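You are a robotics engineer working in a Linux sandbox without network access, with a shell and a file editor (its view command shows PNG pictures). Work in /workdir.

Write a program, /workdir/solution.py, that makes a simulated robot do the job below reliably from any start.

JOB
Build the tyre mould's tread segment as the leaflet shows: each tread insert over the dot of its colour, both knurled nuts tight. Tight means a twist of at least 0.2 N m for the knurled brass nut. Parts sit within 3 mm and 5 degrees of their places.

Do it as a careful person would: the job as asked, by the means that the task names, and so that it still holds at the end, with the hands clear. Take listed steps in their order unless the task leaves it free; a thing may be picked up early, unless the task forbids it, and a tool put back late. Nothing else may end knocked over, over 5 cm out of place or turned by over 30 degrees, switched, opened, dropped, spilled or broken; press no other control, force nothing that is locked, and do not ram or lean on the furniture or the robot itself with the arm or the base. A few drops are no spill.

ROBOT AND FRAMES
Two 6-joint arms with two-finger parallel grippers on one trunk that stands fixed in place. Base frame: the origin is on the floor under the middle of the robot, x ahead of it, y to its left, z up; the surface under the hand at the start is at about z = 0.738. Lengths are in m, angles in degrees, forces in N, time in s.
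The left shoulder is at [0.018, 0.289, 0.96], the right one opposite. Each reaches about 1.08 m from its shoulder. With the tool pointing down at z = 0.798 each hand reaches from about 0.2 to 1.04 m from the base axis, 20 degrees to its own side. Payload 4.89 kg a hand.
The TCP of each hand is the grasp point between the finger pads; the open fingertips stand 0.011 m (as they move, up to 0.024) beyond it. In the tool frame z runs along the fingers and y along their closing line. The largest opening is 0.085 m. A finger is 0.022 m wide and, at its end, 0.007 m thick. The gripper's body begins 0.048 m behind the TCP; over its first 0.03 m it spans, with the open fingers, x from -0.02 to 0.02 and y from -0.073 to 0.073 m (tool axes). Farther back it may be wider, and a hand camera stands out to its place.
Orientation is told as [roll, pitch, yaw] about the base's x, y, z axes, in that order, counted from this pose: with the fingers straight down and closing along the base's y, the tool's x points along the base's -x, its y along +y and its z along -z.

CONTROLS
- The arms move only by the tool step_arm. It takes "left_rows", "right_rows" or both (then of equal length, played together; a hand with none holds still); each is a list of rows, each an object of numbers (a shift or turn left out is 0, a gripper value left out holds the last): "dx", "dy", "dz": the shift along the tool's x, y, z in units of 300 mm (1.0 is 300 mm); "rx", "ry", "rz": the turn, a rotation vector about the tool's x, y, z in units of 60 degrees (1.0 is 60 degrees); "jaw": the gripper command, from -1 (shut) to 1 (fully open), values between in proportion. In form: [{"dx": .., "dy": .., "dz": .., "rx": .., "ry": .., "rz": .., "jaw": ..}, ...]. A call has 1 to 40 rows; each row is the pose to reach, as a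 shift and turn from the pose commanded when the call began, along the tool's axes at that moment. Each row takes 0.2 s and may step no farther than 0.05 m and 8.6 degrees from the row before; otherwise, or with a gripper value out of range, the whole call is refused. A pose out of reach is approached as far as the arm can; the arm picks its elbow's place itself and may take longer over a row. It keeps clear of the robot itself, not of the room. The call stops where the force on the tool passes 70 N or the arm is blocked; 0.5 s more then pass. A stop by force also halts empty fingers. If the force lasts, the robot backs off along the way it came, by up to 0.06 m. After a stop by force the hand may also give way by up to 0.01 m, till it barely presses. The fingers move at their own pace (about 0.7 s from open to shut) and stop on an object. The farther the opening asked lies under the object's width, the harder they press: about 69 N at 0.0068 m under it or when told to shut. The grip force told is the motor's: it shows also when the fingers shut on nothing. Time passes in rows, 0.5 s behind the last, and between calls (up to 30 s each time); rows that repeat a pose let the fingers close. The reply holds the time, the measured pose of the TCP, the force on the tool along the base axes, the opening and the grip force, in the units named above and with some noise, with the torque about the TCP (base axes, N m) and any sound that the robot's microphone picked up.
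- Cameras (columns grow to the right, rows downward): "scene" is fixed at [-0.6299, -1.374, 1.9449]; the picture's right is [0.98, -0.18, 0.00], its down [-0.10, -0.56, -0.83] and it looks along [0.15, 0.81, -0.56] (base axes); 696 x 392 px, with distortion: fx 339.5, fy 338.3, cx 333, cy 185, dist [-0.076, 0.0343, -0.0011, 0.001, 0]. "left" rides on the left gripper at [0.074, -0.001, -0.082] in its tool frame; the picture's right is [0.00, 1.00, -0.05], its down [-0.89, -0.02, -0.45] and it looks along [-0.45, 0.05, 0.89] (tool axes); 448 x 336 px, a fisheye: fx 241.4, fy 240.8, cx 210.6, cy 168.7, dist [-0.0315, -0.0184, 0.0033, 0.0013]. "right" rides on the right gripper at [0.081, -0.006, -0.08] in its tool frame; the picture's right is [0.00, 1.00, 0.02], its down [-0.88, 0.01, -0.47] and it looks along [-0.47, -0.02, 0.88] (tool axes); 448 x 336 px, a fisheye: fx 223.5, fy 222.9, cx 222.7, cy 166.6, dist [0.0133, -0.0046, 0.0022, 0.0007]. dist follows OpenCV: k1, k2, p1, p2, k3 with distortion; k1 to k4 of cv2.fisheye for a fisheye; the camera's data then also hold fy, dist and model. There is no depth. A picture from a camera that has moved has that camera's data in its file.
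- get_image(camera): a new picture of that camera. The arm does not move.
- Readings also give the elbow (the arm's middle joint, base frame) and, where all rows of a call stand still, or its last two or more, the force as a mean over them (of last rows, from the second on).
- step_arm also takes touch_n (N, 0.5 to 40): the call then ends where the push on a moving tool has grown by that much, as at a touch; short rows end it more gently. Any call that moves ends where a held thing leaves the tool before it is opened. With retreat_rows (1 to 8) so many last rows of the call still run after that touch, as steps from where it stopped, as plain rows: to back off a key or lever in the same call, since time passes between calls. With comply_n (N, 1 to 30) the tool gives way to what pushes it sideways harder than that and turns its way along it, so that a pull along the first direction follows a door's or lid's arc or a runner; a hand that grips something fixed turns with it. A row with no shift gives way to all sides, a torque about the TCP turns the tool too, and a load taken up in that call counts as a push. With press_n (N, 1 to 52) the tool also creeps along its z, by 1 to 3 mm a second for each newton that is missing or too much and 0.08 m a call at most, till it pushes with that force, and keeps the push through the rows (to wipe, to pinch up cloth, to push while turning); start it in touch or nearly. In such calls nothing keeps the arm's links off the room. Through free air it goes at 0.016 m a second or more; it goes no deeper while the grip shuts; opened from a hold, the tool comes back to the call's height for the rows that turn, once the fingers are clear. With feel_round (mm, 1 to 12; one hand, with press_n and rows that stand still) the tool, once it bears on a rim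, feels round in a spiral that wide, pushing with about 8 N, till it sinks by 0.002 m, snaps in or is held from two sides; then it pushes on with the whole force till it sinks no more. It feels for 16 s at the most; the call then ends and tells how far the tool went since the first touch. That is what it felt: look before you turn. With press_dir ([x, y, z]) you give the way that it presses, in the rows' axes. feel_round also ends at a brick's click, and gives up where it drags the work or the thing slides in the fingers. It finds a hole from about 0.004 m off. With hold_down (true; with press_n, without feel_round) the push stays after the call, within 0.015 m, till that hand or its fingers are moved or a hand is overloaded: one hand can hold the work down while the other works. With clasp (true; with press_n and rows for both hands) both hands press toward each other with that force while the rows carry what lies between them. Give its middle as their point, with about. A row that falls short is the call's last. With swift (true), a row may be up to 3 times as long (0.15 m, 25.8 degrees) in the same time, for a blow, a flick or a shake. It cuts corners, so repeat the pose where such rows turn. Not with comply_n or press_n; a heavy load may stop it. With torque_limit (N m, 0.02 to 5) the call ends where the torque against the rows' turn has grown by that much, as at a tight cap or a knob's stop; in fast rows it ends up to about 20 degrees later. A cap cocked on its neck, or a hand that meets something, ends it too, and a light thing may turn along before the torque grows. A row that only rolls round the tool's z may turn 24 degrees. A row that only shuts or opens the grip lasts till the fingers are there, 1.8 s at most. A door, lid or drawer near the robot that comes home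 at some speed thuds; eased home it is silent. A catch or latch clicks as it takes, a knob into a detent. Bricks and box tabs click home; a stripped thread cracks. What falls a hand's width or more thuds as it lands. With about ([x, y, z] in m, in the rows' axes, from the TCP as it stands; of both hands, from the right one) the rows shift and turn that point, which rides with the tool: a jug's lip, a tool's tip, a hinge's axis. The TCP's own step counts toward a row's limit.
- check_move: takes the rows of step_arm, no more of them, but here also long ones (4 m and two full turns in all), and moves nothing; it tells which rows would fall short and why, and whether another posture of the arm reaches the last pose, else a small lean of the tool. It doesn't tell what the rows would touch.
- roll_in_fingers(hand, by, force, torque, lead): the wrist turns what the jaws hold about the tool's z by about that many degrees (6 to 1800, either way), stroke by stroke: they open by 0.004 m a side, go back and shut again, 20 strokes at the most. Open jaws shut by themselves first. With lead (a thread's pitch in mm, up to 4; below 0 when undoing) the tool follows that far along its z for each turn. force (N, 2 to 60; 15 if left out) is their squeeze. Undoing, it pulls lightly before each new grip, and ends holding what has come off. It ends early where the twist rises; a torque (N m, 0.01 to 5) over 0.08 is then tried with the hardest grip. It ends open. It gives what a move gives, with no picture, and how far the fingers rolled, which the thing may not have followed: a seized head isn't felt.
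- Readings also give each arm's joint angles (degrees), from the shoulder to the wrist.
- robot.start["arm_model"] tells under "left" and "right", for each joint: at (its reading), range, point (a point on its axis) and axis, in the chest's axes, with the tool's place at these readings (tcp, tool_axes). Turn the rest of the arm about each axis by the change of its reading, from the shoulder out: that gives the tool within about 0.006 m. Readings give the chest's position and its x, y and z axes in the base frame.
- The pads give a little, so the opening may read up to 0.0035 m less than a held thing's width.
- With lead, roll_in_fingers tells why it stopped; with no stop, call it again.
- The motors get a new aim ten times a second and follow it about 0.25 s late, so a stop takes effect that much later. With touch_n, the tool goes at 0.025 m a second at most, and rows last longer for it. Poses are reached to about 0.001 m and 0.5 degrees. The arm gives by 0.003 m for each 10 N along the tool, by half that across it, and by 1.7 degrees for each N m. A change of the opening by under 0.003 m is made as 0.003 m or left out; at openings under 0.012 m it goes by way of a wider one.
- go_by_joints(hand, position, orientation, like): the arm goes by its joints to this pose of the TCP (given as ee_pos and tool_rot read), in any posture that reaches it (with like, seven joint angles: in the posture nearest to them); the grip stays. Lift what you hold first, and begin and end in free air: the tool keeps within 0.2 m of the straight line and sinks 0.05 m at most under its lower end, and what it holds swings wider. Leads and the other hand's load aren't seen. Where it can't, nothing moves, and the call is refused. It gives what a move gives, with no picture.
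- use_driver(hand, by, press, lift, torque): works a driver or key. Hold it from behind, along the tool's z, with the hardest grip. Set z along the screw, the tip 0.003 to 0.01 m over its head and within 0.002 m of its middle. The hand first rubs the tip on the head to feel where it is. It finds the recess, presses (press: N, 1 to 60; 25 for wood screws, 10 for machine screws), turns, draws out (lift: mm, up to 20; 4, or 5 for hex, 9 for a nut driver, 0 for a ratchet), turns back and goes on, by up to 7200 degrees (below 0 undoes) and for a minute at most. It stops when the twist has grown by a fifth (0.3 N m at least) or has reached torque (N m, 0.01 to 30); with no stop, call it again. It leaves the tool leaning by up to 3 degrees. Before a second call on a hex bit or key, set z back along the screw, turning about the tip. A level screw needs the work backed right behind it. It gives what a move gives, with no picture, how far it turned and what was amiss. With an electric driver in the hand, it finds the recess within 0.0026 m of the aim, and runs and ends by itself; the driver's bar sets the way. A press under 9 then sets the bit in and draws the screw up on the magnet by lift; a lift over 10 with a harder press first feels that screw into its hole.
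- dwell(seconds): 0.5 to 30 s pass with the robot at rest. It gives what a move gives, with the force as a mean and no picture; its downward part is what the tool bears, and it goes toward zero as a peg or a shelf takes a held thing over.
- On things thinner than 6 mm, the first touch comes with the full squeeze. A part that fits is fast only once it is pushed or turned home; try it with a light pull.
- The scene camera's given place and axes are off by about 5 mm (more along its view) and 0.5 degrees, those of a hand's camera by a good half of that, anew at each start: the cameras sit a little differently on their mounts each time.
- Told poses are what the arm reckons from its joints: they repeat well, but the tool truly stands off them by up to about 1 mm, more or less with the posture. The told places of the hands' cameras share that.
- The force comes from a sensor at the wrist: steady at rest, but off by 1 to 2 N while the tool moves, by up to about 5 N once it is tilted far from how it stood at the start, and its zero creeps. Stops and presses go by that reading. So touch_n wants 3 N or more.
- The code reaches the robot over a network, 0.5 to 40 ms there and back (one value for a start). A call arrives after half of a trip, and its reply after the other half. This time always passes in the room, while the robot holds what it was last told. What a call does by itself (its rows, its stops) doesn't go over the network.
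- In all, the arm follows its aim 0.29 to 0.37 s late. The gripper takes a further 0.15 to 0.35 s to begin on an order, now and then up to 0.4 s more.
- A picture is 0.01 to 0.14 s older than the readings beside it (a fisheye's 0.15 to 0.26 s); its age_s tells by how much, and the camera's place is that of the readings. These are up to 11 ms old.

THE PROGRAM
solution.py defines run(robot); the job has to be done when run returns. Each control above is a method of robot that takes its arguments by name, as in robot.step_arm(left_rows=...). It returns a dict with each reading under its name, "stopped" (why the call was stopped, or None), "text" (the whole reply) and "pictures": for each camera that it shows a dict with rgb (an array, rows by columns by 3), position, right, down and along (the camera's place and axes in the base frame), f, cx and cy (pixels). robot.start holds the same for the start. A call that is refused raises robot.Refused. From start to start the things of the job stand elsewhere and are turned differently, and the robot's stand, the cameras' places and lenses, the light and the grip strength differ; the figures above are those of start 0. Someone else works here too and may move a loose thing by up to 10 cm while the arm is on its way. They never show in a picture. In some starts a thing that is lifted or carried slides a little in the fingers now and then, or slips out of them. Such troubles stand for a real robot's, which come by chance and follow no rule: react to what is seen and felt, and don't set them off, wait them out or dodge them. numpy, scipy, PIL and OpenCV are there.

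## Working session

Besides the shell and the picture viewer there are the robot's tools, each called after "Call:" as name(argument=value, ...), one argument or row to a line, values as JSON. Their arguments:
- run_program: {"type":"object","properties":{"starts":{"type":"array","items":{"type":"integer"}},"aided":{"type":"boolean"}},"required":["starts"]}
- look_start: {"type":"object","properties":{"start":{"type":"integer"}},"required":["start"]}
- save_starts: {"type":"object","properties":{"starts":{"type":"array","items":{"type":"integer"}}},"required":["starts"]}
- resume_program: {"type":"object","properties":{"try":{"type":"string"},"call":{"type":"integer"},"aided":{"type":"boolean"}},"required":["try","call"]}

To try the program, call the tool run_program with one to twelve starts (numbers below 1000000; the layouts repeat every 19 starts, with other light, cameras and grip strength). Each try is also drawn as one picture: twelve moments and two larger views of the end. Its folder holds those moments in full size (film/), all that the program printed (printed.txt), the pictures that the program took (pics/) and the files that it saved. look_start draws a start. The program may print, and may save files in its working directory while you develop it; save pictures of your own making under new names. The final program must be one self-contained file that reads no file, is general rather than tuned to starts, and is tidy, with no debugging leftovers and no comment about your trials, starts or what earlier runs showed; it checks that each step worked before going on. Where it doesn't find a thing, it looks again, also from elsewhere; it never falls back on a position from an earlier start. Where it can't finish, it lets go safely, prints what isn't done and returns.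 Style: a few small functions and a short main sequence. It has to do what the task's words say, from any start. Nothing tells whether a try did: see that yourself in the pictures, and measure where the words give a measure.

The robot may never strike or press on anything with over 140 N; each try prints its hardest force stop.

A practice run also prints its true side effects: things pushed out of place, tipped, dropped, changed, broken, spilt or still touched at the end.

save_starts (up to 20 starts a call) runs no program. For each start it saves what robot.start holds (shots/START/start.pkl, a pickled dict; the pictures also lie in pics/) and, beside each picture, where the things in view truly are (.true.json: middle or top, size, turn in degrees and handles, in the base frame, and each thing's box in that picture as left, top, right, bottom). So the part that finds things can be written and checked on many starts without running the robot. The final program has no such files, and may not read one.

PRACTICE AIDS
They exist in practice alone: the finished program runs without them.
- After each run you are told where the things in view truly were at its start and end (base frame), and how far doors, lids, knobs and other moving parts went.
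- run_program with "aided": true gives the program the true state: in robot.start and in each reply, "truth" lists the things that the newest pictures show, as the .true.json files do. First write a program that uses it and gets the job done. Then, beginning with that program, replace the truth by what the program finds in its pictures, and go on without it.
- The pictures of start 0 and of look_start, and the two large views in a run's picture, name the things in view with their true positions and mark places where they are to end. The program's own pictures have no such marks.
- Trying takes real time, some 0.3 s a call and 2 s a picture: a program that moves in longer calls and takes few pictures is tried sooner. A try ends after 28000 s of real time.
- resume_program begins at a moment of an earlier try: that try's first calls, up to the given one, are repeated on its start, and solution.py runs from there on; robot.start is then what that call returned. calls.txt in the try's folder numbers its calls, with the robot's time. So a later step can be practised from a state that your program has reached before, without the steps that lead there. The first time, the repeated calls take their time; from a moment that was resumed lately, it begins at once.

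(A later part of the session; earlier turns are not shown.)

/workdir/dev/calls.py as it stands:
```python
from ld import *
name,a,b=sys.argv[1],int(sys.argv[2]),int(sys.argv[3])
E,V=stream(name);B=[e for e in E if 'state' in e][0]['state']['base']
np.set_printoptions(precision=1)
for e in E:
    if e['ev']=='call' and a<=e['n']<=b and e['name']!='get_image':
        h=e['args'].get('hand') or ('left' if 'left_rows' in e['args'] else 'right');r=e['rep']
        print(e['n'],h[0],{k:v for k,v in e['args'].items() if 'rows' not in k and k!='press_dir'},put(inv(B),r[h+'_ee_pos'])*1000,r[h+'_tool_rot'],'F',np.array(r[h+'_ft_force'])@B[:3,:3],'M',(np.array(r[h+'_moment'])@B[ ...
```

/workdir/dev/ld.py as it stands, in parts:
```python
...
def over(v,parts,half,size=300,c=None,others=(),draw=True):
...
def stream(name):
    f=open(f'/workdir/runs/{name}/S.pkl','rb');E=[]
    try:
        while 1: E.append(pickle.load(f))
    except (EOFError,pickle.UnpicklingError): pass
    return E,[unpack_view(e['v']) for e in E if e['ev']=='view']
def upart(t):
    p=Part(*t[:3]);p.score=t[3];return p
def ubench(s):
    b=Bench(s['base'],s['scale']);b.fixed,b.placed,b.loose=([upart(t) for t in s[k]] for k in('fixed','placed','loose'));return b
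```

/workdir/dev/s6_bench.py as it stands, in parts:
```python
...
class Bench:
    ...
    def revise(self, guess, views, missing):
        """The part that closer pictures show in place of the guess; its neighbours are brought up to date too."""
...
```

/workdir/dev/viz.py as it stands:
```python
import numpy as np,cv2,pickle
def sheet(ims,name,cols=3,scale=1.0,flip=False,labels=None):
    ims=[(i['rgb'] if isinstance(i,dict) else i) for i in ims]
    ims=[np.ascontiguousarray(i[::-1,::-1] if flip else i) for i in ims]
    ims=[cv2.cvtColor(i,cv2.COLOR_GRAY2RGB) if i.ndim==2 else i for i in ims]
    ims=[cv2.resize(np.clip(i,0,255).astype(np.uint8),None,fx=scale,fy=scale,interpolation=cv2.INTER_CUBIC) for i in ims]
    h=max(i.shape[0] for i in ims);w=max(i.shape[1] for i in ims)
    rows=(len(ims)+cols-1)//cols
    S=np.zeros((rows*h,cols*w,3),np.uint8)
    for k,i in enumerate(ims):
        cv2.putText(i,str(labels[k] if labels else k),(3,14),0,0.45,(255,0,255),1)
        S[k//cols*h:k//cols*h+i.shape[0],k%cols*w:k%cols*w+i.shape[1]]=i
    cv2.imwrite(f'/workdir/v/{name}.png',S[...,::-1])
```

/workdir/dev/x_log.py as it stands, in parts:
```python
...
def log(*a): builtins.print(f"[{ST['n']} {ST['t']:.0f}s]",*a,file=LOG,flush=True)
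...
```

Call:
run_program(
  starts=[0,1,2,3,4,5,6,7,8,14,17,18],
  aided=true,
)

```text
start 0: the program ran to its end; ended at 1611 s after 697 calls; force stops 0; side effects: none; picture: runs/013_start0/film.png
truly, at the start (base frame, m): red-dot tread insert middle [0.672, 0.267, 0.761], turned 155.0 degrees; brass stud pin middle [0.69, -0.245, 0.744], turned -114.0 degrees; yellow-dot tread insert middle [0.546, 0.23, 0.764], turned 171.0 degrees; brass stud pin middle [0.351, -0.342, 0.751], turned 167.0 degrees; green-dot tread insert middle [0.698, 0.067, 0.762], turned 85.0 degrees; blue-dot tread insert middle [0.604, 0.114, 0.764], turned 58.0 degrees; brass stud pin middle [0.346, -0.26, 0.751], turned -104.0 degrees; white-dot tread insert middle [0.624, 0.213, 0.768], turned 111.0 degrees; brass stud pin middle [0.349, -0.218, 0.751], turned 91.0 degrees; steel dowel middle [0.686, -0.177, 0.752], turned 43.0 degrees; steel dowel middle [0.561, -0.409, 0.763], turned -8.0 degrees; steel dowel middle [0.646, -0.202, 0.763], turned -145.0 degrees; steel dowel middle [0.578, -0.264, 0.763], turned 138.0 degrees; blue shoulder plate middle [0.464, 0.126, 0.771], turned 28.0 degrees; black end clamp middle [0.667, -0.44, 0.759], turned -101.0 degrees; blue shoulder plate middle [0.416, -0.083, 0.771], turned -68.0 degrees
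truly, at the end (base frame, m): red-dot tread insert middle [0.604, -0.026, 0.788], turned -104.0 degrees; brass stud pin middle [0.569, -0.171, 0.802], turned -2.0 degrees; yellow-dot tread insert middle [0.596, -0.061, 0.785], turned -104.0 degrees; brass stud pin middle [0.604, -0.026, 0.801], turned -102.0 degrees; green-dot tread insert middle [0.587, -0.098, 0.783], turned -104.0 degrees; blue-dot tread insert middle [0.577, -0.136, 0.785], turned -104.0 degrees; brass stud pin middle [0.577, -0.136, 0.795], turned -26.0 degrees; white-dot tread insert middle [0.569, -0.171, 0.788], turned -104.0 degrees; brass stud pin middle [0.596, -0.061, 0.794], turned 155.0 degrees; blue shoulder plate middle [0.622, -0.106, 0.794], turned -104.0 degrees; black end clamp middle [0.613, 0.009, 0.792], turned 76.0 degrees; blue shoulder plate middle [0.553, -0.089, 0.794], turned -104.0 degrees; black end clamp middle [0.561, -0.204, 0.792], turned -104.0 degrees; knurled brass nut middle [0.614, 0.014, 0.82], turned 32.0 degrees; knurled brass nut middle [0.559, -0.21, 0.82], turned 80.0 degrees
Trying again: the white slipped out of the fingers.
Trying again: the right arm fell short.
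Trying again: the right arm fell short.
Trying again: the right arm fell short.
Trying again: the right arm fell short.
Trying again: the right arm fell short.
Trying again: the right arm fell short.
The tread segment is built and both nuts are tight.

start 1: the program ran to its end; ended at 783 s after 403 calls; force stops 0; side effects: none; picture: runs/013_start1/film.png
truly, at the start (base frame, m): red-dot tread insert middle [0.596, -0.33, 0.765], turned 87.0 degrees; brass stud pin middle [0.372, -0.145, 0.748], turned 161.0 degrees; yellow-dot tread insert middle [0.677, 0.217, 0.761], turned -163.0 degrees; brass stud pin middle [0.48, -0.252, 0.76], turned 148.0 degrees; green-dot tread insert middle [0.785, 0.247, 0.759], turned -95.0 degrees; blue-dot tread insert middle [0.654, 0.284, 0.762], turned -154.0 degrees; brass stud pin middle [0.668, -0.19, 0.76], turned -82.0 degrees; white-dot tread insert middle [0.596, 0.238, 0.765], turned -14.0 degrees; brass stud pin middle [0.345, -0.253, 0.748], turned -98.0 degrees; steel dowel middle [0.53, -0.02, 0.76], turned 98.0 degrees; steel dowel middle [0.729, -0.09, 0.739], turned 79.0 degrees; steel dowel middle [0.675, -0.25, 0.749], turned -85.0 degrees; steel dowel middle [0.686, -0.353, 0.749], turned -110.0 degrees; blue shoulder plate middle [0.513, 0.154, 0.771], turned 77.0 degrees; black end clamp middle [0.399, -0.034, 0.757], turned 162.0 degrees; blue shoulder plate middle [0.462, -0.119, 0.771], turned 68.0 degrees
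truly, at the end (base frame, m): red-dot tread insert middle [0.716, 0.194, 0.765], turned -176.0 degrees; brass stud pin middle [0.672, 0.179, 0.76], turned -169.0 degrees; yellow-dot tread insert middle [0.62, 0.028, 0.783], turned -104.0 degrees; brass stud pin middle [0.619, 0.062, 0.774], turned -56.0 degrees; green-dot tread insert middle [0.611, -0.01, 0.781], turned -104.0 degrees; blue-dot tread insert middle [0.601, -0.05, 0.784], turned -104.0 degrees; brass stud pin middle [0.623, 0.049, 0.779], turned -6.0 degrees; white-dot tread insert middle [0.591, -0.086, 0.787], turned -104.0 degrees; brass stud pin middle [0.619, 0.213, 0.76], turned -98.0 degrees; steel dowel middle [0.53, -0.02, 0.76], turned 98.0 degrees; steel dowel middle [0.729, -0.09, 0.739], turned 79.0 degrees; steel dowel middle [0.675, -0.25, 0.749], turned -85.0 degrees; steel dowel middle [0.686, -0.353, 0.749], turned -110.0 degrees; blue shoulder plate middle [0.513, 0.154, 0.771], turned 77.0 degrees; black end clamp middle [0.399, -0.034, 0.757], turned 162.0 degrees; blue shoulder plate middle [0.463, -0.119, 0.771], turned 68.0 degrees
Trying again: the yellow did not go in.
Trying again: the pin did not go in.
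Trying again: the pin did not go in.
Trying again: the pin did not go in.
Trying again: the left arm fell short.
Giving up: the pin would not go home. Not done: pin, pin, pin, pin, dowel, dowel, dowel, dowel, plate, plate, clamp, clamp, nut, nut.

start 2: the program ran to its end; ended at 1382 s after 590 calls; force stops 0; side effects: none; picture: runs/013_start2/film.png
truly, at the start (base frame, m): red-dot tread insert middle [0.626, 0.16, 0.763], turned 35.0 degrees; brass stud pin middle [0.43, -0.202, 0.758], turned -138.0 degrees; yellow-dot tread insert middle [0.409, 0.168, 0.759], turned 69.0 degrees; brass stud pin middle [0.67, -0.107, 0.758], turned -174.0 degrees; green-dot tread insert middle [0.458, 0.318, 0.752], turned -174.0 degrees; blue-dot tread insert middle [0.5, 0.239, 0.76], turned 41.0 degrees; brass stud pin middle [0.403, -0.37, 0.746], turned 166.0 degrees; white-dot tread insert middle [0.546, 0.159, 0.763], turned 126.0 degrees; brass stud pin middle [0.401, -0.16, 0.746], turned 173.0 degrees; steel dowel middle [0.41, -0.302, 0.747], turned 82.0 degrees; steel dowel middle [0.495, -0.249, 0.758], turned 57.0 degrees; steel dowel middle [0.434, -0.23, 0.758], turned 82.0 degrees; steel dowel middle [0.683, -0.069, 0.747], turned -134.0 degrees; blue shoulder plate middle [0.477, 0.041, 0.769], turned 94.0 degrees; black end clamp middle [0.475, -0.352, 0.766], turned 145.0 degrees; blue shoulder plate middle [0.464, -0.182, 0.769], turned 91.0 degrees
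truly, at the end (base frame, m): red-dot tread insert middle [0.565, 0.033, 0.784], turned -86.0 degrees; brass stud pin middle [0.564, 0.034, 0.797], turned -51.0 degrees; yellow-dot tread insert middle [0.567, -0.002, 0.78], turned -86.0 degrees; brass stud pin middle [0.572, -0.08, 0.79], turned -97.0 degrees; green-dot tread insert middle [0.57, -0.04, 0.778], turned -86.0 degrees; blue-dot tread insert middle [0.572, -0.08, 0.781], turned -86.0 degrees; brass stud pin middle [0.574, -0.116, 0.797], turned -86.0 degrees; white-dot tread insert middle [0.574, -0.115, 0.784], turned -86.0 degrees; brass stud pin middle [0.567, -0.002, 0.79], turned -109.0 degrees; blue shoulder plate middle [0.534, -0.042, 0.79], turned 94.0 degrees; black end clamp middle [0.562, 0.07, 0.787], turned 94.0 degrees; blue shoulder plate middle [0.605, -0.037, 0.79], turned 94.0 degrees; black end clamp middle [0.577, -0.15, 0.787], turned -86.0 degrees; knurled brass nut middle [0.562, 0.075, 0.816], turned 126.0 degrees; knurled brass nut middle [0.577, -0.155, 0.816], turned -70.0 degrees; teal work t-shirt middle [0.682, 0.677, 0.748], its own corners (two of the hem, then the upper outer ends) [[0.626, 0.831, 0.746], [0.718, 0.838, 0.747], [0.778, 0.739, 0.747], [0.578, 0.726, 0.747]], the middle of its top edge [0.67, 0.86, 0.739], 29% lying open
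Trying again: the clamp did not go in.
The tread segment is built and both nuts are tight.

start 3: the program ran to its end; ended at 1933 s after 847 calls; force stops 0; side effects: none; picture: runs/013_start3/film.png
truly, at the start (base frame, m): red-dot tread insert middle [0.528, 0.383, 0.769], turned -170.0 degrees; brass stud pin middle [0.455, 0.019, 0.769], turned 38.0 degrees; yellow-dot tread insert middle [0.488, 0.301, 0.77], turned -128.0 degrees; brass stud pin middle [0.62, -0.304, 0.769], turned -104.0 degrees; green-dot tread insert middle [0.72, 0.314, 0.768], turned 147.0 degrees; blue-dot tread insert middle [0.657, 0.248, 0.771], turned 47.0 degrees; brass stud pin middle [0.43, -0.206, 0.769], turned 135.0 degrees; white-dot tread insert middle [0.629, 0.315, 0.774], turned -30.0 degrees; brass stud pin middle [0.375, -0.243, 0.758], turned 141.0 degrees; steel dowel middle [0.694, -0.072, 0.769], turned -49.0 degrees; steel dowel middle [0.392, -0.009, 0.758], turned 50.0 degrees; steel dowel middle [0.359, -0.289, 0.758], turned -47.0 degrees; steel dowel middle [0.498, -0.248, 0.769], turned -137.0 degrees; blue shoulder plate middle [0.503, 0.117, 0.78], turned -98.0 degrees; black end clamp middle [0.647, -0.214, 0.777], turned 94.0 degrees; blue shoulder plate middle [0.462, -0.09, 0.78], turned 82.0 degrees
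truly, at the end (base frame, m): red-dot tread insert middle [0.612, 0.083, 0.794], turned -98.0 degrees; brass stud pin middle [0.608, 0.047, 0.8], turned -30.0 degrees; yellow-dot tread insert middle [0.608, 0.048, 0.791], turned -97.0 degrees; brass stud pin middle [0.612, 0.083, 0.807], turned -20.0 degrees; green-dot tread insert middle [0.603, 0.011, 0.789], turned -97.0 degrees; blue-dot tread insert middle [0.598, -0.028, 0.791], turned -97.0 degrees; brass stud pin middle [0.598, -0.028, 0.8], turned -171.0 degrees; white-dot tread insert middle [0.594, -0.063, 0.794], turned -97.0 degrees; brass stud pin middle [0.594, -0.062, 0.808], turned -151.0 degrees; blue shoulder plate middle [0.569, 0.015, 0.8], turned -97.0 degrees; black end clamp middle [0.59, -0.095, 0.798], turned -97.0 degrees; blue shoulder plate middle [0.638, 0.007, 0.8], turned 83.0 degrees; black end clamp middle [0.616, 0.119, 0.798], turned 83.0 degrees; knurled brass nut middle [0.617, 0.124, 0.825], turned 13.0 degrees; knurled brass nut middle [0.589, -0.101, 0.825], turned 127.0 degrees
Trying again: the blue did not go in.
Trying again: the dowel slipped out of the fingers.
Trying again: the right arm fell short.
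Trying again: the left arm fell short.
Trying again: the right arm fell short.
Trying again: the right arm fell short.
Trying again: the left arm fell short.
Trying again: the plate slipped out of the fingers.
The tread segment is built and both nuts are tight.

start 4: the program ran to its end; ended at 1224 s after 649 calls; force stops 0; side effects: none; picture: runs/013_start4/film.png
truly, at the start (base frame, m): red-dot tread insert middle [0.649, -0.245, 0.77], turned 163.0 degrees; brass stud pin middle [0.604, -0.266, 0.765], turned 20.0 degrees; yellow-dot tread insert middle [0.468, 0.232, 0.766], turned 137.0 degrees; brass stud pin middle [0.406, -0.279, 0.765], turned -175.0 degrees; green-dot tread insert middle [0.486, 0.301, 0.76], turned -41.0 degrees; blue-dot tread insert middle [0.498, 0.129, 0.766], turned 93.0 degrees; brass stud pin middle [0.377, -0.333, 0.753], turned -159.0 degrees; white-dot tread insert middle [0.666, 0.144, 0.77], turned -90.0 degrees; brass stud pin middle [0.356, -0.359, 0.753], turned 141.0 degrees; steel dowel middle [0.485, -0.268, 0.765], turned 17.0 degrees; steel dowel middle [0.629, -0.132, 0.765], turned -5.0 degrees; steel dowel middle [0.653, -0.377, 0.765], turned 35.0 degrees; steel dowel middle [0.669, -0.206, 0.753], turned -46.0 degrees; blue shoulder plate middle [0.431, 0.054, 0.776], turned 83.0 degrees; black end clamp middle [0.53, 0.195, 0.773], turned -59.0 degrees; blue shoulder plate middle [0.428, -0.16, 0.776], turned 77.0 degrees
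truly, at the end (base frame, m): red-dot tread insert middle [0.56, 0.009, 0.791], turned -91.0 degrees; brass stud pin middle [0.56, 0.009, 0.804], turned 108.0 degrees; yellow-dot tread insert middle [0.559, -0.028, 0.787], turned -91.0 degrees; brass stud pin middle [0.559, -0.028, 0.797], turned -146.0 degrees; green-dot tread insert middle [0.558, -0.066, 0.785], turned -92.0 degrees; blue-dot tread insert middle [0.557, -0.106, 0.788], turned -91.0 degrees; brass stud pin middle [0.557, -0.106, 0.797], turned -72.0 degrees; white-dot tread insert middle [0.557, -0.143, 0.791], turned -92.0 degrees; brass stud pin middle [0.556, -0.143, 0.805], turned -115.0 degrees; steel dowel middle [0.525, -0.007, 0.777], turned 52.0 degrees; steel dowel middle [0.522, -0.123, 0.775], turned -47.0 degrees; blue shoulder plate middle [0.595, -0.066, 0.797], turned 89.0 degrees; black end clamp middle [0.531, 0.195, 0.773], turned -59.0 degrees; blue shoulder plate middle [0.458, 0.129, 0.776], turned 0.0 degrees; black end clamp middle [0.362, -0.132, 0.761], turned 176.0 degrees; knurled brass nut middle [0.367, -0.242, 0.747], turned 64.0 degrees
Trying again: something is in the way of the yellow.
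Trying again: the right arm fell short.
Trying again: the right arm fell short.
Trying again: the right arm fell short.
Trying again: the right arm fell short.
Trying again: the right arm fell short.
Trying again: the right arm fell short.
Trying again: the right arm fell short.
Trying again: something is in the way of the plate.
Trying again: something is in the way of the plate.
Trying again: something is in the way of the plate.
Giving up: the plate would not go home. Not done: plate, plate, clamp, clamp, nut, nut.

start 5: the program ran to its end; ended at 983 s after 534 calls; force stops 0; side effects: none; picture: runs/013_start5/film.png
truly, at the start (base frame, m): red-dot tread insert middle [0.512, 0.362, 0.774], turned 170.0 degrees; brass stud pin middle [0.646, 0.076, 0.758], turned 76.0 degrees; yellow-dot tread insert middle [0.432, 0.365, 0.77], turned -90.0 degrees; brass stud pin middle [0.384, -0.194, 0.758], turned -125.0 degrees; green-dot tread insert middle [0.574, 0.483, 0.766], turned 20.0 degrees; blue-dot tread insert middle [0.423, 0.429, 0.771], turned -50.0 degrees; brass stud pin middle [0.678, -0.06, 0.758], turned -5.0 degrees; white-dot tread insert middle [0.337, 0.407, 0.774], turned -60.0 degrees; brass stud pin middle [0.625, 0.041, 0.769], turned -77.0 degrees; steel dowel middle [0.321, 0.104, 0.758], turned -114.0 degrees; steel dowel middle [0.442, 0.095, 0.769], turned 39.0 degrees; steel dowel middle [0.505, -0.161, 0.769], turned 70.0 degrees; steel dowel middle [0.394, -0.093, 0.758], turned -141.0 degrees; blue shoulder plate middle [0.341, 0.237, 0.778], turned -46.0 degrees; black end clamp middle [0.629, -0.025, 0.777], turned 163.0 degrees; blue shoulder plate middle [0.419, 0.055, 0.78], turned 105.0 degrees
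truly, at the end (base frame, m): red-dot tread insert middle [0.506, 0.227, 0.795], turned -80.0 degrees; brass stud pin middle [0.646, 0.076, 0.758], turned 76.0 degrees; yellow-dot tread insert middle [0.513, 0.192, 0.791], turned -80.0 degrees; brass stud pin middle [0.384, -0.194, 0.758], turned -125.0 degrees; green-dot tread insert middle [0.519, 0.155, 0.789], turned -80.0 degrees; blue-dot tread insert middle [0.526, 0.116, 0.791], turned -80.0 degrees; white-dot tread insert middle [0.337, 0.407, 0.774], turned -60.0 degrees; brass stud pin middle [0.626, 0.041, 0.769], turned -77.0 degrees; steel dowel middle [0.442, 0.095, 0.769], turned 39.0 degrees; steel dowel middle [0.505, -0.161, 0.769], turned 70.0 degrees; steel dowel middle [0.394, -0.093, 0.758], turned -141.0 degrees; blue shoulder plate middle [0.341, 0.237, 0.778], turned -46.0 degrees; black end clamp middle [0.629, -0.025, 0.777], turned 163.0 degrees; blue shoulder plate middle [0.419, 0.055, 0.78], turned 105.0 degrees; black end clamp middle [0.63, -0.141, 0.777], turned -46.0 degrees; knurled brass nut middle [0.398, 0.01, 0.763], turned -55.0 degrees
Trying again: the fingers met something on their way to the white.
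Trying again: the fingers met something on their way to the white.
Trying again: the fingers met something on their way to the white.
Trying again: the fingers met something on their way to the white.
Trying again: the fingers met something on their way to the white.
Trying again: the fingers met something on their way to the white.
Giving up: the white would not go home. Not done: white, pin, pin, pin, pin, dowel, dowel, dowel, dowel, plate, plate, clamp, clamp, nut, nut.

start 6: the program ran to its end; ended at 1588 s after 699 calls; force stops 0; side effects: none; picture: runs/013_start6/film.png
truly, at the start (base frame, m): red-dot tread insert middle [0.645, 0.233, 0.769], turned -170.0 degrees; brass stud pin middle [0.389, -0.078, 0.752], turned -143.0 degrees; yellow-dot tread insert middle [0.421, 0.323, 0.765], turned 168.0 degrees; brass stud pin middle [0.613, -0.271, 0.763], turned -158.0 degrees; green-dot tread insert middle [0.61, 0.37, 0.763], turned 157.0 degrees; blue-dot tread insert middle [0.512, 0.333, 0.765], turned 11.0 degrees; brass stud pin middle [0.692, -0.144, 0.752], turned -167.0 degrees; white-dot tread insert middle [0.503, 0.227, 0.769], turned -90.0 degrees; brass stud pin middle [0.417, -0.189, 0.752], turned 96.0 degrees; steel dowel middle [0.632, -0.223, 0.764], turned -5.0 degrees; steel dowel middle [0.393, -0.24, 0.752], turned 168.0 degrees; steel dowel middle [0.722, -0.293, 0.752], turned 180.0 degrees; steel dowel middle [0.415, -0.255, 0.743], turned -85.0 degrees; blue shoulder plate middle [0.413, 0.162, 0.775], turned -84.0 degrees; black end clamp middle [0.676, -0.077, 0.772], turned 102.0 degrees; blue shoulder plate middle [0.445, -0.088, 0.775], turned 86.0 degrees
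truly, at the end (base frame, m): red-dot tread insert middle [0.555, 0.094, 0.79], turned -84.0 degrees; brass stud pin middle [0.559, 0.058, 0.796], turned -73.0 degrees; yellow-dot tread insert middle [0.559, 0.057, 0.786], turned -84.0 degrees; brass stud pin middle [0.555, 0.094, 0.803], turned 118.0 degrees; green-dot tread insert middle [0.562, 0.019, 0.784], turned -84.0 degrees; blue-dot tread insert middle [0.566, -0.021, 0.787], turned -85.0 degrees; brass stud pin middle [0.57, -0.058, 0.804], turned -86.0 degrees; white-dot tread insert middle [0.57, -0.058, 0.79], turned -84.0 degrees; brass stud pin middle [0.566, -0.021, 0.796], turned -19.0 degrees; blue shoulder plate middle [0.598, 0.023, 0.796], turned -84.0 degrees; black end clamp middle [0.552, 0.131, 0.793], turned 96.0 degrees; blue shoulder plate middle [0.527, 0.016, 0.796], turned 96.0 degrees; black end clamp middle [0.574, -0.092, 0.793], turned -84.0 degrees; knurled brass nut middle [0.574, -0.098, 0.822], turned 10.0 degrees; knurled brass nut middle [0.551, 0.136, 0.822], turned 147.0 degrees; teal work t-shirt middle [0.651, 0.739, 0.753], its own corners (two of the hem, then the upper outer ends) [[0.591, 0.892, 0.751], [0.682, 0.901, 0.752], [0.745, 0.804, 0.753], [0.546, 0.785, 0.752]], the middle of its top edge [0.633, 0.922, 0.744], 29% lying open
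Trying again: the right arm fell short.
Trying again: there is no way to grip the dowel.
Trying again: there is no way to grip the dowel.
Trying again: there is no way to grip the dowel.
Trying again: the left arm fell short.
The tread segment is built and both nuts are tight.

start 7: the program ran to its end; ended at 1774 s after 924 calls; force stops 0; side effects: none; picture: runs/013_start7/film.png
truly, at the start (base frame, m): red-dot tread insert middle [0.597, 0.23, 0.76], turned -88.0 degrees; brass stud pin middle [0.438, -0.315, 0.755], turned 105.0 degrees; yellow-dot tread insert middle [0.414, 0.215, 0.756], turned 175.0 degrees; brass stud pin middle [0.624, -0.135, 0.744], turned -119.0 degrees; green-dot tread insert middle [0.594, 0.358, 0.743], turned 179.0 degrees; blue-dot tread insert middle [0.48, 0.294, 0.757], turned -95.0 degrees; brass stud pin middle [0.576, -0.337, 0.755], turned -138.0 degrees; white-dot tread insert middle [0.417, 0.287, 0.76], turned -162.0 degrees; brass stud pin middle [0.378, -0.248, 0.755], turned -47.0 degrees; steel dowel middle [0.345, -0.051, 0.744], turned -62.0 degrees; steel dowel middle [0.592, -0.111, 0.755], turned -62.0 degrees; steel dowel middle [0.6, -0.048, 0.755], turned -61.0 degrees; steel dowel middle [0.637, -0.166, 0.744], turned -143.0 degrees; blue shoulder plate middle [0.36, 0.096, 0.764], turned -49.0 degrees; black end clamp middle [0.583, -0.259, 0.763], turned -168.0 degrees; blue shoulder plate middle [0.409, -0.096, 0.766], turned -92.0 degrees
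truly, at the end (base frame, m): red-dot tread insert middle [0.528, 0.054, 0.781], turned -94.0 degrees; brass stud pin middle [0.52, -0.058, 0.787], turned 11.0 degrees; yellow-dot tread insert middle [0.525, 0.018, 0.777], turned -94.0 degrees; brass stud pin middle [0.518, -0.094, 0.794], turned -48.0 degrees; green-dot tread insert middle [0.523, -0.019, 0.775], turned -94.0 degrees; blue-dot tread insert middle [0.52, -0.058, 0.778], turned -94.0 degrees; brass stud pin middle [0.528, 0.053, 0.794], turned -53.0 degrees; white-dot tread insert middle [0.518, -0.094, 0.781], turned -94.0 degrees; brass stud pin middle [0.525, 0.018, 0.787], turned 39.0 degrees; blue shoulder plate middle [0.488, -0.017, 0.787], turned -94.0 degrees; black end clamp middle [0.53, 0.09, 0.784], turned 86.0 degrees; blue shoulder plate middle [0.558, -0.022, 0.787], turned -94.0 degrees; black end clamp middle [0.516, -0.128, 0.784], turned -94.0 degrees; knurled brass nut middle [0.531, 0.095, 0.812], turned -50.0 degrees; knurled brass nut middle [0.428, 0.238, 0.749], turned 144.0 degrees
Trying again: the nut did not go in.
Trying again: the nut did not go in.
Trying again: the nut did not go in.
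Trying again: the nut did not go in.
Trying again: the nut did not go in.
Giving up: the nut would not go home. Not done: nut, nut.

start 8: the program ran to its end; ended at 1540 s after 661 calls; force stops 0; side effects: none; picture: runs/013_start8/film.png
truly, at the start (base frame, m): red-dot tread insert middle [0.762, 0.182, 0.777], turned -51.0 degrees; brass stud pin middle [0.497, -0.049, 0.759], turned 155.0 degrees; yellow-dot tread insert middle [0.552, 0.289, 0.773], turned -2.0 degrees; brass stud pin middle [0.703, -0.206, 0.771], turned 107.0 degrees; green-dot tread insert middle [0.7, 0.315, 0.771], turned -77.0 degrees; blue-dot tread insert middle [0.677, 0.168, 0.773], turned -82.0 degrees; brass stud pin middle [0.478, -0.224, 0.759], turned -113.0 degrees; white-dot tread insert middle [0.651, 0.25, 0.777], turned -69.0 degrees; brass stud pin middle [0.529, -0.247, 0.771], turned 179.0 degrees; steel dowel middle [0.536, -0.278, 0.772], turned -167.0 degrees; steel dowel middle [0.493, -0.267, 0.76], turned 176.0 degrees; steel dowel middle [0.782, -0.175, 0.772], turned 89.0 degrees; steel dowel middle [0.725, -0.353, 0.772], turned 5.0 degrees; blue shoulder plate middle [0.534, 0.09, 0.783], turned -153.0 degrees; black end clamp middle [0.785, -0.314, 0.78], turned -159.0 degrees; blue shoulder plate middle [0.568, -0.164, 0.783], turned 94.0 degrees
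truly, at the end (base frame, m): red-dot tread insert middle [0.675, 0.045, 0.798], turned -89.0 degrees; brass stud pin middle [0.676, 0.008, 0.804], turned -173.0 degrees; yellow-dot tread insert middle [0.676, 0.007, 0.794], turned -89.0 degrees; brass stud pin middle [0.676, 0.045, 0.812], turned 169.0 degrees; green-dot tread insert middle [0.677, -0.031, 0.792], turned -89.0 degrees; blue-dot tread insert middle [0.678, -0.073, 0.795], turned -89.0 degrees; brass stud pin middle [0.678, -0.11, 0.812], turned -37.0 degrees; white-dot tread insert middle [0.678, -0.11, 0.798], turned -89.0 degrees; brass stud pin middle [0.678, -0.073, 0.805], turned -103.0 degrees; blue shoulder plate middle [0.714, -0.031, 0.804], turned 91.0 degrees; black end clamp middle [0.68, -0.146, 0.802], turned -88.0 degrees; blue shoulder plate middle [0.641, -0.032, 0.804], turned 91.0 degrees; black end clamp middle [0.675, 0.083, 0.802], turned 91.0 degrees; knurled brass nut middle [0.675, 0.088, 0.831], turned -91.0 degrees; knurled brass nut middle [0.68, -0.151, 0.831], turned 173.0 degrees
Trying again: the blue did not go in.
Trying again: the right arm fell short.
Trying again: the right arm fell short.
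Trying again: the right arm fell short.
The tread segment is built and both nuts are tight.

start 14: the program ran to its end; ended at 1613 s after 775 calls; force stops 0; side effects: none; picture: runs/013_start14/film.png
truly, at the start (base frame, m): red-dot tread insert middle [0.607, 0.296, 0.769], turned -113.0 degrees; brass stud pin middle [0.637, -0.139, 0.764], turned -34.0 degrees; yellow-dot tread insert middle [0.41, 0.34, 0.765], turned -113.0 degrees; brass stud pin middle [0.445, -0.223, 0.764], turned 42.0 degrees; green-dot tread insert middle [0.382, 0.418, 0.759], turned -32.0 degrees; blue-dot tread insert middle [0.49, 0.276, 0.765], turned -80.0 degrees; brass stud pin middle [0.48, -0.172, 0.764], turned 142.0 degrees; white-dot tread insert middle [0.497, 0.351, 0.769], turned -79.0 degrees; brass stud pin middle [0.385, -0.098, 0.752], turned 174.0 degrees; steel dowel middle [0.505, -0.163, 0.764], turned 0.0 degrees; steel dowel middle [0.523, -0.19, 0.764], turned -114.0 degrees; steel dowel middle [0.615, -0.114, 0.764], turned -146.0 degrees; steel dowel middle [0.417, -0.095, 0.753], turned -31.0 degrees; blue shoulder plate middle [0.388, 0.186, 0.774], turned -160.0 degrees; black end clamp middle [0.367, 0.014, 0.761], turned 150.0 degrees; blue shoulder plate middle [0.465, -0.036, 0.775], turned 120.0 degrees
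truly, at the end (base frame, m): red-dot tread insert middle [0.553, 0.148, 0.79], turned -83.0 degrees; brass stud pin middle [0.557, 0.112, 0.796], turned 62.0 degrees; yellow-dot tread insert middle [0.557, 0.112, 0.786], turned -83.0 degrees; brass stud pin middle [0.572, -0.001, 0.803], turned 126.0 degrees; green-dot tread insert middle [0.562, 0.074, 0.784], turned -83.0 degrees; blue-dot tread insert middle [0.567, 0.035, 0.787], turned -83.0 degrees; brass stud pin middle [0.553, 0.148, 0.803], turned -136.0 degrees; white-dot tread insert middle [0.572, -0.001, 0.79], turned -83.0 degrees; brass stud pin middle [0.566, 0.035, 0.796], turned -120.0 degrees; blue shoulder plate middle [0.527, 0.07, 0.796], turned 97.0 degrees; black end clamp middle [0.549, 0.184, 0.793], turned 97.0 degrees; blue shoulder plate middle [0.597, 0.079, 0.796], turned 97.0 degrees; black end clamp middle [0.576, -0.036, 0.793], turned -83.0 degrees; knurled brass nut middle [0.547, 0.19, 0.822], turned -131.0 degrees; knurled brass nut middle [0.576, -0.041, 0.822], turned 12.0 degrees; teal work t-shirt middle [0.632, 0.797, 0.754], its own corners (two of the hem, then the upper outer ends) [[0.567, 0.947, 0.752], [0.659, 0.959, 0.753], [0.724, 0.864, 0.753], [0.525, 0.839, 0.753]], the middle of its top edge [0.609, 0.979, 0.745], 29% lying open
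Trying again: the clamp slipped out of the fingers.
Trying again: the nut slipped out of the fingers.
The tread segment is built and both nuts are tight.

start 17: the program ran to its end; ended at 1630 s after 945 calls; force stops 0; side effects: none; picture: runs/013_start17/film.png
truly, at the start (base frame, m): red-dot tread insert middle [0.856, 0.172, 0.766], turned 9.0 degrees; yellow-dot tread insert middle [0.647, 0.231, 0.768], turned 116.0 degrees; brass stud pin middle [0.745, -0.243, 0.766], turned -136.0 degrees; green-dot tread insert middle [0.78, 0.246, 0.766], turned 41.0 degrees; blue-dot tread insert middle [0.583, 0.277, 0.768], turned -91.0 degrees; brass stud pin middle [0.708, -0.264, 0.766], turned 99.0 degrees; white-dot tread insert middle [0.676, 0.295, 0.771], turned -116.0 degrees; brass stud pin middle [0.656, -0.223, 0.748], turned -63.0 degrees; steel dowel middle [0.908, -0.074, 0.747], turned 104.0 degrees; steel dowel middle [0.62, -0.229, 0.756], turned 27.0 degrees; steel dowel middle [0.86, -0.052, 0.767], turned 102.0 degrees; steel dowel middle [0.683, -0.188, 0.767], turned -178.0 degrees; blue shoulder plate middle [0.608, 0.059, 0.777], turned -84.0 degrees; black end clamp middle [0.997, -0.22, 0.763], turned 179.0 degrees; blue shoulder plate middle [0.652, -0.108, 0.777], turned -15.0 degrees; black end clamp middle [0.888, -0.191, 0.775], turned -93.0 degrees
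truly, at the end (base frame, m): red-dot tread insert middle [0.752, 0.077, 0.792], turned -76.0 degrees; yellow-dot tread insert middle [0.759, 0.042, 0.788], turned -77.0 degrees; brass stud pin middle [0.752, 0.077, 0.805], turned -31.0 degrees; green-dot tread insert middle [0.768, 0.007, 0.786], turned -77.0 degrees; blue-dot tread insert middle [0.777, -0.031, 0.789], turned -77.0 degrees; brass stud pin middle [0.76, 0.043, 0.798], turned -157.0 degrees; white-dot tread insert middle [0.786, -0.066, 0.792], turned -77.0 degrees; brass stud pin middle [0.672, 0.233, 0.759], turned -59.0 degrees; steel dowel middle [0.62, -0.229, 0.756], turned 27.0 degrees; blue shoulder plate middle [0.609, 0.059, 0.777], turned -84.0 degrees; black end clamp middle [0.997, -0.22, 0.763], turned 179.0 degrees; blue shoulder plate middle [0.652, -0.108, 0.777], turned -15.0 degrees; black end clamp middle [0.888, -0.191, 0.775], turned -93.0 degrees; knurled brass nut middle [0.651, -0.29, 0.75], turned -158.0 degrees; knurled brass nut middle [0.697, -0.316, 0.761], turned -147.0 degrees
Trying again: the left arm fell short.
Trying again: the left arm fell short.
Trying again: the fingers did not find the pin.
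Trying again: the fingers did not find the pin.
Trying again: the fingers did not find the pin.
Trying again: the fingers did not find the pin.
Trying again: the fingers did not find the pin.
Trying again: the fingers did not find the pin.
Trying again: the fingers did not find the pin.
Giving up: the pin would not go home. Not done: pin, dowel, dowel, dowel, dowel, plate, plate, clamp, clamp, nut, nut.

start 18: the program ran to its end; ended at 708 s after 417 calls; force stops 0; side effects: none; picture: runs/013_start18/film.png
truly, at the start (base frame, m): red-dot tread insert middle [0.365, 0.417, 0.767], turned -7.0 degrees; brass stud pin middle [0.373, -0.28, 0.767], turned -173.0 degrees; yellow-dot tread insert middle [0.457, 0.227, 0.769], turned -1.0 degrees; brass stud pin middle [0.639, 0.01, 0.756], turned -5.0 degrees; green-dot tread insert middle [0.58, 0.291, 0.767], turned 3.0 degrees; blue-dot tread insert middle [0.381, 0.313, 0.769], turned 93.0 degrees; brass stud pin middle [0.417, -0.248, 0.767], turned -24.0 degrees; white-dot tread insert middle [0.476, 0.319, 0.772], turned 121.0 degrees; brass stud pin middle [0.629, -0.06, 0.756], turned -47.0 degrees; steel dowel middle [0.596, -0.269, 0.768], turned -38.0 degrees; steel dowel middle [0.425, -0.179, 0.768], turned -161.0 degrees; steel dowel middle [0.645, -0.133, 0.757], turned -84.0 degrees; steel dowel middle [0.609, -0.097, 0.768], turned -161.0 degrees; blue shoulder plate middle [0.407, 0.147, 0.778], turned 81.0 degrees; black end clamp middle [0.567, -0.173, 0.776], turned 96.0 degrees; blue shoulder plate middle [0.371, -0.045, 0.778], turned -31.0 degrees
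truly, at the end (base frame, m): red-dot tread insert middle [0.512, 0.123, 0.793], turned -89.0 degrees; brass stud pin middle [0.373, -0.28, 0.767], turned -173.0 degrees; yellow-dot tread insert middle [0.457, 0.227, 0.769], turned -1.0 degrees; brass stud pin middle [0.639, 0.01, 0.756], turned -5.0 degrees; green-dot tread insert middle [0.58, 0.291, 0.767], turned 3.0 degrees; blue-dot tread insert middle [0.381, 0.313, 0.769], turned 93.0 degrees; brass stud pin middle [0.417, -0.248, 0.767], turned -24.0 degrees; white-dot tread insert middle [0.476, 0.319, 0.772], turned 121.0 degrees; brass stud pin middle [0.629, -0.06, 0.756], turned -47.0 degrees; steel dowel middle [0.596, -0.269, 0.768], turned -38.0 degrees; steel dowel middle [0.425, -0.179, 0.768], turned -161.0 degrees; steel dowel middle [0.645, -0.133, 0.757], turned -84.0 degrees; steel dowel middle [0.609, -0.097, 0.768], turned -161.0 degrees; blue shoulder plate middle [0.407, 0.147, 0.778], turned 81.0 degrees; black end clamp middle [0.567, -0.173, 0.776], turned 96.0 degrees; blue shoulder plate middle [0.371, -0.045, 0.778], turned -31.0 degrees
Trying again: the fingers met something on their way to the yellow.
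Trying again: the fingers met something on their way to the yellow.
Trying again: the fingers met something on their way to the yellow.
Trying again: the fingers met something on their way to the yellow.
Trying again: the fingers met something on their way to the yellow.
Trying again: the fingers met something on their way to the yellow.
Giving up: the yellow would not go home. Not done: yellow, green, blue, white, pin, pin, pin, pin, dowel, dowel, dowel, dowel, plate, plate, clamp, clamp, nut, nut.
```

```bash
cd /workdir; cat > dev/lg.sh <<'E'
# usage: lg.sh run pattern before after [max]
grep -B$3 -A$4 -m${5:-1} -E "$2" /workdir/runs/$1/log.txt | sed 's/stopped in row.*hand): //; s/; the commanded.*//; s/  */ /g; s/\[ /[/g' | cut -c1-150
E
L="bash dev/lg.sh"; echo 5; $L 013_start5 'met some' 3 0; echo 18; $L 013_start18 'met some' 3 0; echo 7;  $L 013_start7 'nut did' 9 0 ; echo 17; $L 013_start17 'not find' 5 0 2; echo 4; $L 013_start4 'in the way' 4 0 2; grep pushed runs/013_start4/log.txt; echo 1; $L 013_start1 'pin did not' 7 0
```

```text
5
[274 470s] revise white 0.69 -> white 0.63 3 at [-280.5 -133.8 -4.1] T:[0.3 -0.6 0.8] y-0 t0/0
[274 470s] == way white r0w50.8l0 r0w50.8l0 direct
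[277 483s] creep [-0.4 0.5 -4.4 0.2 -0.1 0.1] [0.3 0. -1.2]
[277 483s] PRINT Trying again: the fingers met something on their way to the white.
18
[110 190s] revise yellow 0.61 -> yellow 0.52 3 at [-178.8 -52.5 -9.3] T:[0.3 0.4 3. ] y1 t0/0
[110 190s] == way yellow l8w50.9l0 l1w50.9l0 direct
[112 196s] creep [0.6 -0.1 -5.4 0.3 0.3 -0.1] [0.1 -0.2 1.2]
[112 196s] PRINT Trying again: the fingers met something on their way to the yellow.
7
[647 1273s] revise nut 0.40 -> nut 0.88 3 at [-246.3 -101.7 -13.9] T:[0.6 -0.2 0.2] y0 t0/0
[647 1273s] == way nut l1w27.5l0 l1w27.5l0 direct
[650 1282s] shut 19.5 -> 26.2 F58.0 [-0.5 0.6 0.3] [0.1 0.1 -0. -0. 0. 0. ]
[653 1287s] hold w26.2 T:[-1.2 0.6 -0.5] y0 t0/0
[655 1290s] creep [0. -0. -13.7 0. -0. -0.1] [-0.1 0.1 2.3]
[656 1291s] press 12 [0.1 0.1 -13.6 0.1 0. 0. ] [-1.9 -1.1 11. ] 
[657 1291s] hold w26.2 T:[-0.8 0.4 -0.5] y0 t0/0
[658 1308s] press 18 4 [-0.3 -0. -13.7 -0.2 -0.2 0. ] [0.9 3.6 8. ] 
[659 1308s] hold w26.2 T:[-0.7 -0.6 -1.4] y0 t0/0
[659 1308s] PRINT Trying again: the nut did not go in.
17
[408 736s] shut 0.0 -> 10.9 F76.9 [-0.6 -0.4 -0.1] [0. 0. 0. -0. -0. 0.]
[411 746s] creep [0.2 0.2 -1.9 -0. 0. -0.3] [-0.5 -0.3 0.2]
[421 763s] revise pin 0.40 -> pin 0.43 3 at [197.5 -162.7 -26.3] T:[0.6 -0.3 -0.7] y0 t86/91
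[421 763s] == way pin r14w9.0l1 l1w11.2l0 direct
[424 772s] shut 0.0 -> 11.2 F77.1 [0.4 0.1 0.6] [0. -0. -0.1 -0. 0. 0. ]
[425 773s] PRINT Trying again: the fingers did not find the pin.
--
[458 848s] press 12 [-0.1 -0.5 -0.7 0.1 -0. 0. ] [-1.2 -1.1 12.1] 
[465 857s] inspect pin [0.2 -0.5 -1.5 0.2 -0.1 0. ] 0.63 T:[0. -0.3 -0.5] y0 t0/0
[471 865s] revise pin 0.43 -> pin 0.48 3 at [197.8 -162.1 -27.8] T:[-1.1 -0.1 0.8] y0 t86/89
[471 865s] == way pin r33w9.0l1 l4w11.2l0 direct
[474 874s] shut 0.0 -> 11.2 F76.9 [0.4 -0.3 0.6] [0. 0. 0. 0. 0. 0.]
[475 875s] PRINT Trying again: the fingers did not find the pin.
4
[112 210s] == way yellow l3w52.2l0 l4w52.2l0 direct
[115 219s] shut 44.2 -> 51.9 F46.7 [-0.3 0.8 0.5] [-0. -0. -0.2 -0. -0. 0. ]
[118 226s] hold w51.9 T:[-0.3 -0.1 -2.8] y0 t1/0
[119 228s] creep [-0.3 -0.4 -4. -0. -0. 0.1] [1. 0.3 0.3]
[119 228s] PRINT Trying again: something is in the way of the yellow.
--
[510 971s] == way plate r0w17.4l0 r7w17.4l0 direct
[514 982s] shut 0.0 -> 17.1 F59.0 [-0.2 0.8 1.6] [0. 0.2 -0.1 -0. -0. -0. ]
[517 986s] hold w17.1 T:[-0.2 -0.3 0.2] y-180 t1/0
[518 987s] creep [-0. -0.1 -28. -0.2 -0.2 -0.1] [0.4 0.5 -2.8]
[518 987s] PRINT Trying again: something is in the way of the plate.
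[354 639s]   pushed dowel 2.8
[362 662s]   pushed dowel 2.0
[370 685s]   pushed dowel 1.2
[375 701s]   pushed dowel None
[398 746s]   pushed dowel 2.5
[406 768s]   pushed dowel 1.7
[411 783s]   pushed dowel None
[437 835s]   pushed dowel -0.2
[443 850s]   pushed dowel None
[466 892s]   pushed dowel -0.2
1
[278 502s] shut 0.0 -> 11.5 F47.9 [0.2 0. 0.3] [0. 0. 0. -0. -0. 0.]
[281 506s] hold w11.5 T:[0.2 -0.2 -0.1] y0 t1/0
[284 511s] creep [-0.3 -0.3 -8.4 0. -0. -0. ] [-0.2 -0.7 1.8]
[285 512s] press 12 [-0.7 -0.7 -8.2 0. -0.1 0. ] [-1.4 -1.3 10.7] 
[286 512s] hold w11.5 T:[-0.3 0. -0.3] y0 t1/0
[287 529s] press 18 4 [-1.7 -0.9 -8.2 0.2 0.3 0.1] [-0.5 -1.2 8.8] 
[288 529s] hold w11.5 T:[-0.4 0.6 -0.3] y0 t1/0
[288 529s] PRINT Trying again: the pin did not go in.
```

```bash
cd /workdir/dev; L="bash lg.sh"; $L 013_start7 'way nut' 0 14 | grep -v revise; python calls.py 013_start4 349 371; python calls.py 013_start5 275 277;  python calls.py 013_start18 111 112; python calls.py 013_start4 117 119; cat > t33.py <<'E'
from ld import *
ims=[]
for name,n in(('013_start5',274),('013_start18',110),('013_start17',421)):
    E,V=stream(name);e=[e for e in E if e['ev']=='revise' and e['n']==n][0];b=ubench(e['state']);W=[V[i] for i in e['views']];p=b.revise(upart(e['guess']),W,e['missing'])
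    ims+=[over(v,[p],.02 if p.kind=='pin' else .09,250) for v in W]
E,V=stream('013_start7');e=[e for e in E if e['ev']=='confirm' and e['part'][0]=='nut'][0]
ims+=[over(v,[upart(e['part'])],.04,250) for v in V[e['first']:e['first']+3]]
sheet(ims,'a',6)
E
python t33.py
```

```text
[596 1013s] == way nut l1w27.5l0 l1w27.5l0 direct
[601 1032s] shut 19.5 -> 27.6 F73.3 [-0.2 0.3 1.2] [0. -0.1 -0. 0. 0. -0. ]
[604 1038s] hold w27.6 T:[-1.8 0.5 -0.8] y0 t0/0
[606 1040s] creep [0.2 0.7 -6.6 -0. -0. -0. ] [-0.3 1. 1.4]
[607 1042s] press 12 [0.2 0.6 -6.6 -0. -0. -0. ] [-2.4 1.8 10.9] 
[614 1091s] inspect nut [-0.8 0.6 4.2 0.4 0.1 0. ] 0.87 T:[0.1 1.8 5.2] y0 t0/0
[614 1091s] == way nut l0w27.5l1 l0w27.5l1 direct
[617 1102s] shut 19.5 -> 28.3 F73.6 [-0.4 0.2 0.8] [0. -0.3 -0.1 0.1 0. 0. ]
[625 1222s] inspect nut ABSENT T:[4.8 7. 0.2] y0 t0/0
[632 1233s] == way nut r12w27.5l13 r8w27.5l14 RELOCATE
[635 1247s] shut 19.5 -> 26.2 F57.2 [0.1 0. 1.4] [0.1 -0. -0.1 0. -0. -0. ]
[638 1256s] creep [0.4 -0.1 -2.7 0.2 0. 0. ] [-1.3 0. 0. ]
[647 1273s] == way nut l1w27.5l0 l1w27.5l0 direct
349 r {} [-57.8  40.2  63.9] [0.1, 0.2, -1.4] F [-0.6  0.5 -0.6] M [ -7. -12.   1.] 0.018 0.1 
350 r {} [-58.   40.3  68.7] [0.1, 0.3, -1.4] F [-0.3  0.7 -0.5] M [-10.  -8.   0.] 0.0 47.7 
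351 r {'touch_n': 5} [-57.7  39.5  47.9] [-0.4, -0.2, -1.4] F [-1.  -0.   1.1] M [-7. -9.  2.] 0.0 47.9 row 7 (right hand): the force on the tool changed by as muc
352 r {'press_n': 20} [-59.   40.8  46.8] [-0.2, -0.4, -1.4] F [ 0.1 -1.8 20.9] M [-11.  -4.   2.] 0.0 49.5 
353 r {'press_n': 52} [-59.4  41.4  42.8] [-0.1, -0.7, -1.3] F [ 2.4 -6.5 51.8] M [-44. -12.   6.] 0.0 49.2 
354 r {'press_n': 52} [-59.3  41.1  42.1] [-0.1, -0.8, -1.3] F [ 2.5 -6.8 51.8] M [-37. -12.   7.] 0.0 49.5 
355 r {} [-57.1  40.1  45. ] [-0.4, -0.2, -1.4] F [-1.1  0.6  0.3] M [ -9. -17.   0.] 0.0 48.1 
356 r {} [-57.1  40.1  69.6] [-0.4, -0.3, -1.4] F [-0.3  0.6 -0.8] M [-9. -8.  1.] 0.0 48.3 
357 r {} [ 537.8 -193.7  226. ] [0.2, 0.1, 0.2] F [-0.8  0.7 -0.4] M [-14. -14.   2.] 0.0 47.9 
358 r {} [-57.8  40.4  68.8] [-0.2, 0.0, -1.3] F [-0.3  0.2 -0.2] M [-4. -8.  3.] 0.0 48.3 
359 r {'touch_n': 5} [-57.5  40.1  42.2] [-0.2, 0.0, -1.3] F [-0.   0.2  1.4] M [-3. -4.  5.] 0.0 49.8 row 8 (right hand): the force on the tool changed by as muc
360 r {'press_n': 20} [-57.5  40.1  42. ] [-0.1, 0.0, -1.3] F [ 3.2 -4.  19.9] M [-21.  -8.   5.] 0.0 49.7 
361 r {'press_n': 52} [-57.7  40.2  41.4] [0.0, 0.1, -1.1] F [  8.9 -11.6  52.9] M [-54. -15.  11.] 0.0 49.7 
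362 r {'press_n': 52} [-57.7  40.3  41.3] [0.1, 0.1, -1.1] F [  8.6 -11.1  50.8] M [-54. -12.  10.] 0.0 50.0 
363 r {} [-57.4  40.4  45.8] [-0.2, 0.0, -1.3] F [-0.5  0.3 -0.3] M [ -6. -10.   1.] 0.0 48.1 
364 r {} [-57.5  40.1  68.6] [-0.2, 0.0, -1.3] F [-1.3  0.1 -0.1] M [ -2. -20.   1.] 0.0 47.4 
365 r {} [ 537.  -196.   228.4] [0.1, 0.0, -0.3] F [-0.2  0.5 -0.3] M [-8. -4.  1.] 0.0 48.3 
366 r {} [-59.2  36.9  67.4] [0.1, 0.1, -0.8] F [-0.   0.3 -0.2] M [-4. -3.  2.] 0.0 48.3 
367 r {'touch_n': 5} [-57.7  39.7  41.3] [0.1, 0.1, -1.3] F [-0.2  0.2  1. ] M [ 1. -5.  4.] 0.0 49.8 row 8 (right hand): the force on the tool changed by as muc
368 r {'press_n': 20} [-57.7  39.6  41.1] [0.2, 0.1, -1.2] F [ 3.3 -4.2 19.9] M [-18.  -7.   4.] 0.0 49.4 
369 r {'press_n': 52} [-57.6  39.8  40.9] [0.3, 0.1, -1.1] F [  8.4 -11.2  50.7] M [-49. -13.   9.] 0.0 50.1 
370 r {'press_n': 52} [-57.6  39.8  40.5] [0.3, 0.1, -1.1] F [  8.7 -12.   52.5] M [-48. -14.   9.] 0.0 49.6 
371 r {} [-57.7  39.8  40.8] [0.1, 0.1, -1.2] F [ 0.8 -1.3  7.1] M [-6. -7.  5.] 0.0 49.9 
275 l {} [-466.2  -86.5  223.4] [-0.1, 0.1, 0.1] F [ 0.1  0.7 -0.9] M [-9.  3. -3.] 0.085 0.0 
276 r {} [-279.8 -134.7   66.8] [-0.2, 0.1, 120.4] F [ 0.   0.1 -0.5] M [ 2.  2. -1.] 0.0624 0.0 
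277 r {'touch_n': 5} [-280.5 -134.4   11.4] [-0.2, 0.1, 120.4] F [ 0.1  0.3 -1.2] M [-2.  2. -1.] 0.0624 0.0 
111 l {} [-179.1  -52.1   67.2] [-0.2, -0.1, -1.4] F [-0.4 -0.2  0.4] M [-2. -7.  0.] 0.0623 0.2 
112 l {'touch_n': 5} [-178.8  -53.1   12.5] [-0.3, 0.4, -1.4] F [0.2 0.1 1.2] M [-10.  -7.  -1.] 0.0623 0.5 row 14 (left hand): the force on the tool changed by as muc
117 l {} [-45.1   0.   67.8] [0.1, 0.0, 88.7] F [-0.4 -0.4 -1. ] M [ 5. -4.  0.] 0.0519 46.9 
119 l {'touch_n': 5} [-45.7   0.4  44.1] [0.0, 0.0, 88.7] F [-0.3  1.   0.3] M [-11.  -7.   1.] 0.0519 46.6 row 7 (left hand): the force on the tool changed by as much
```

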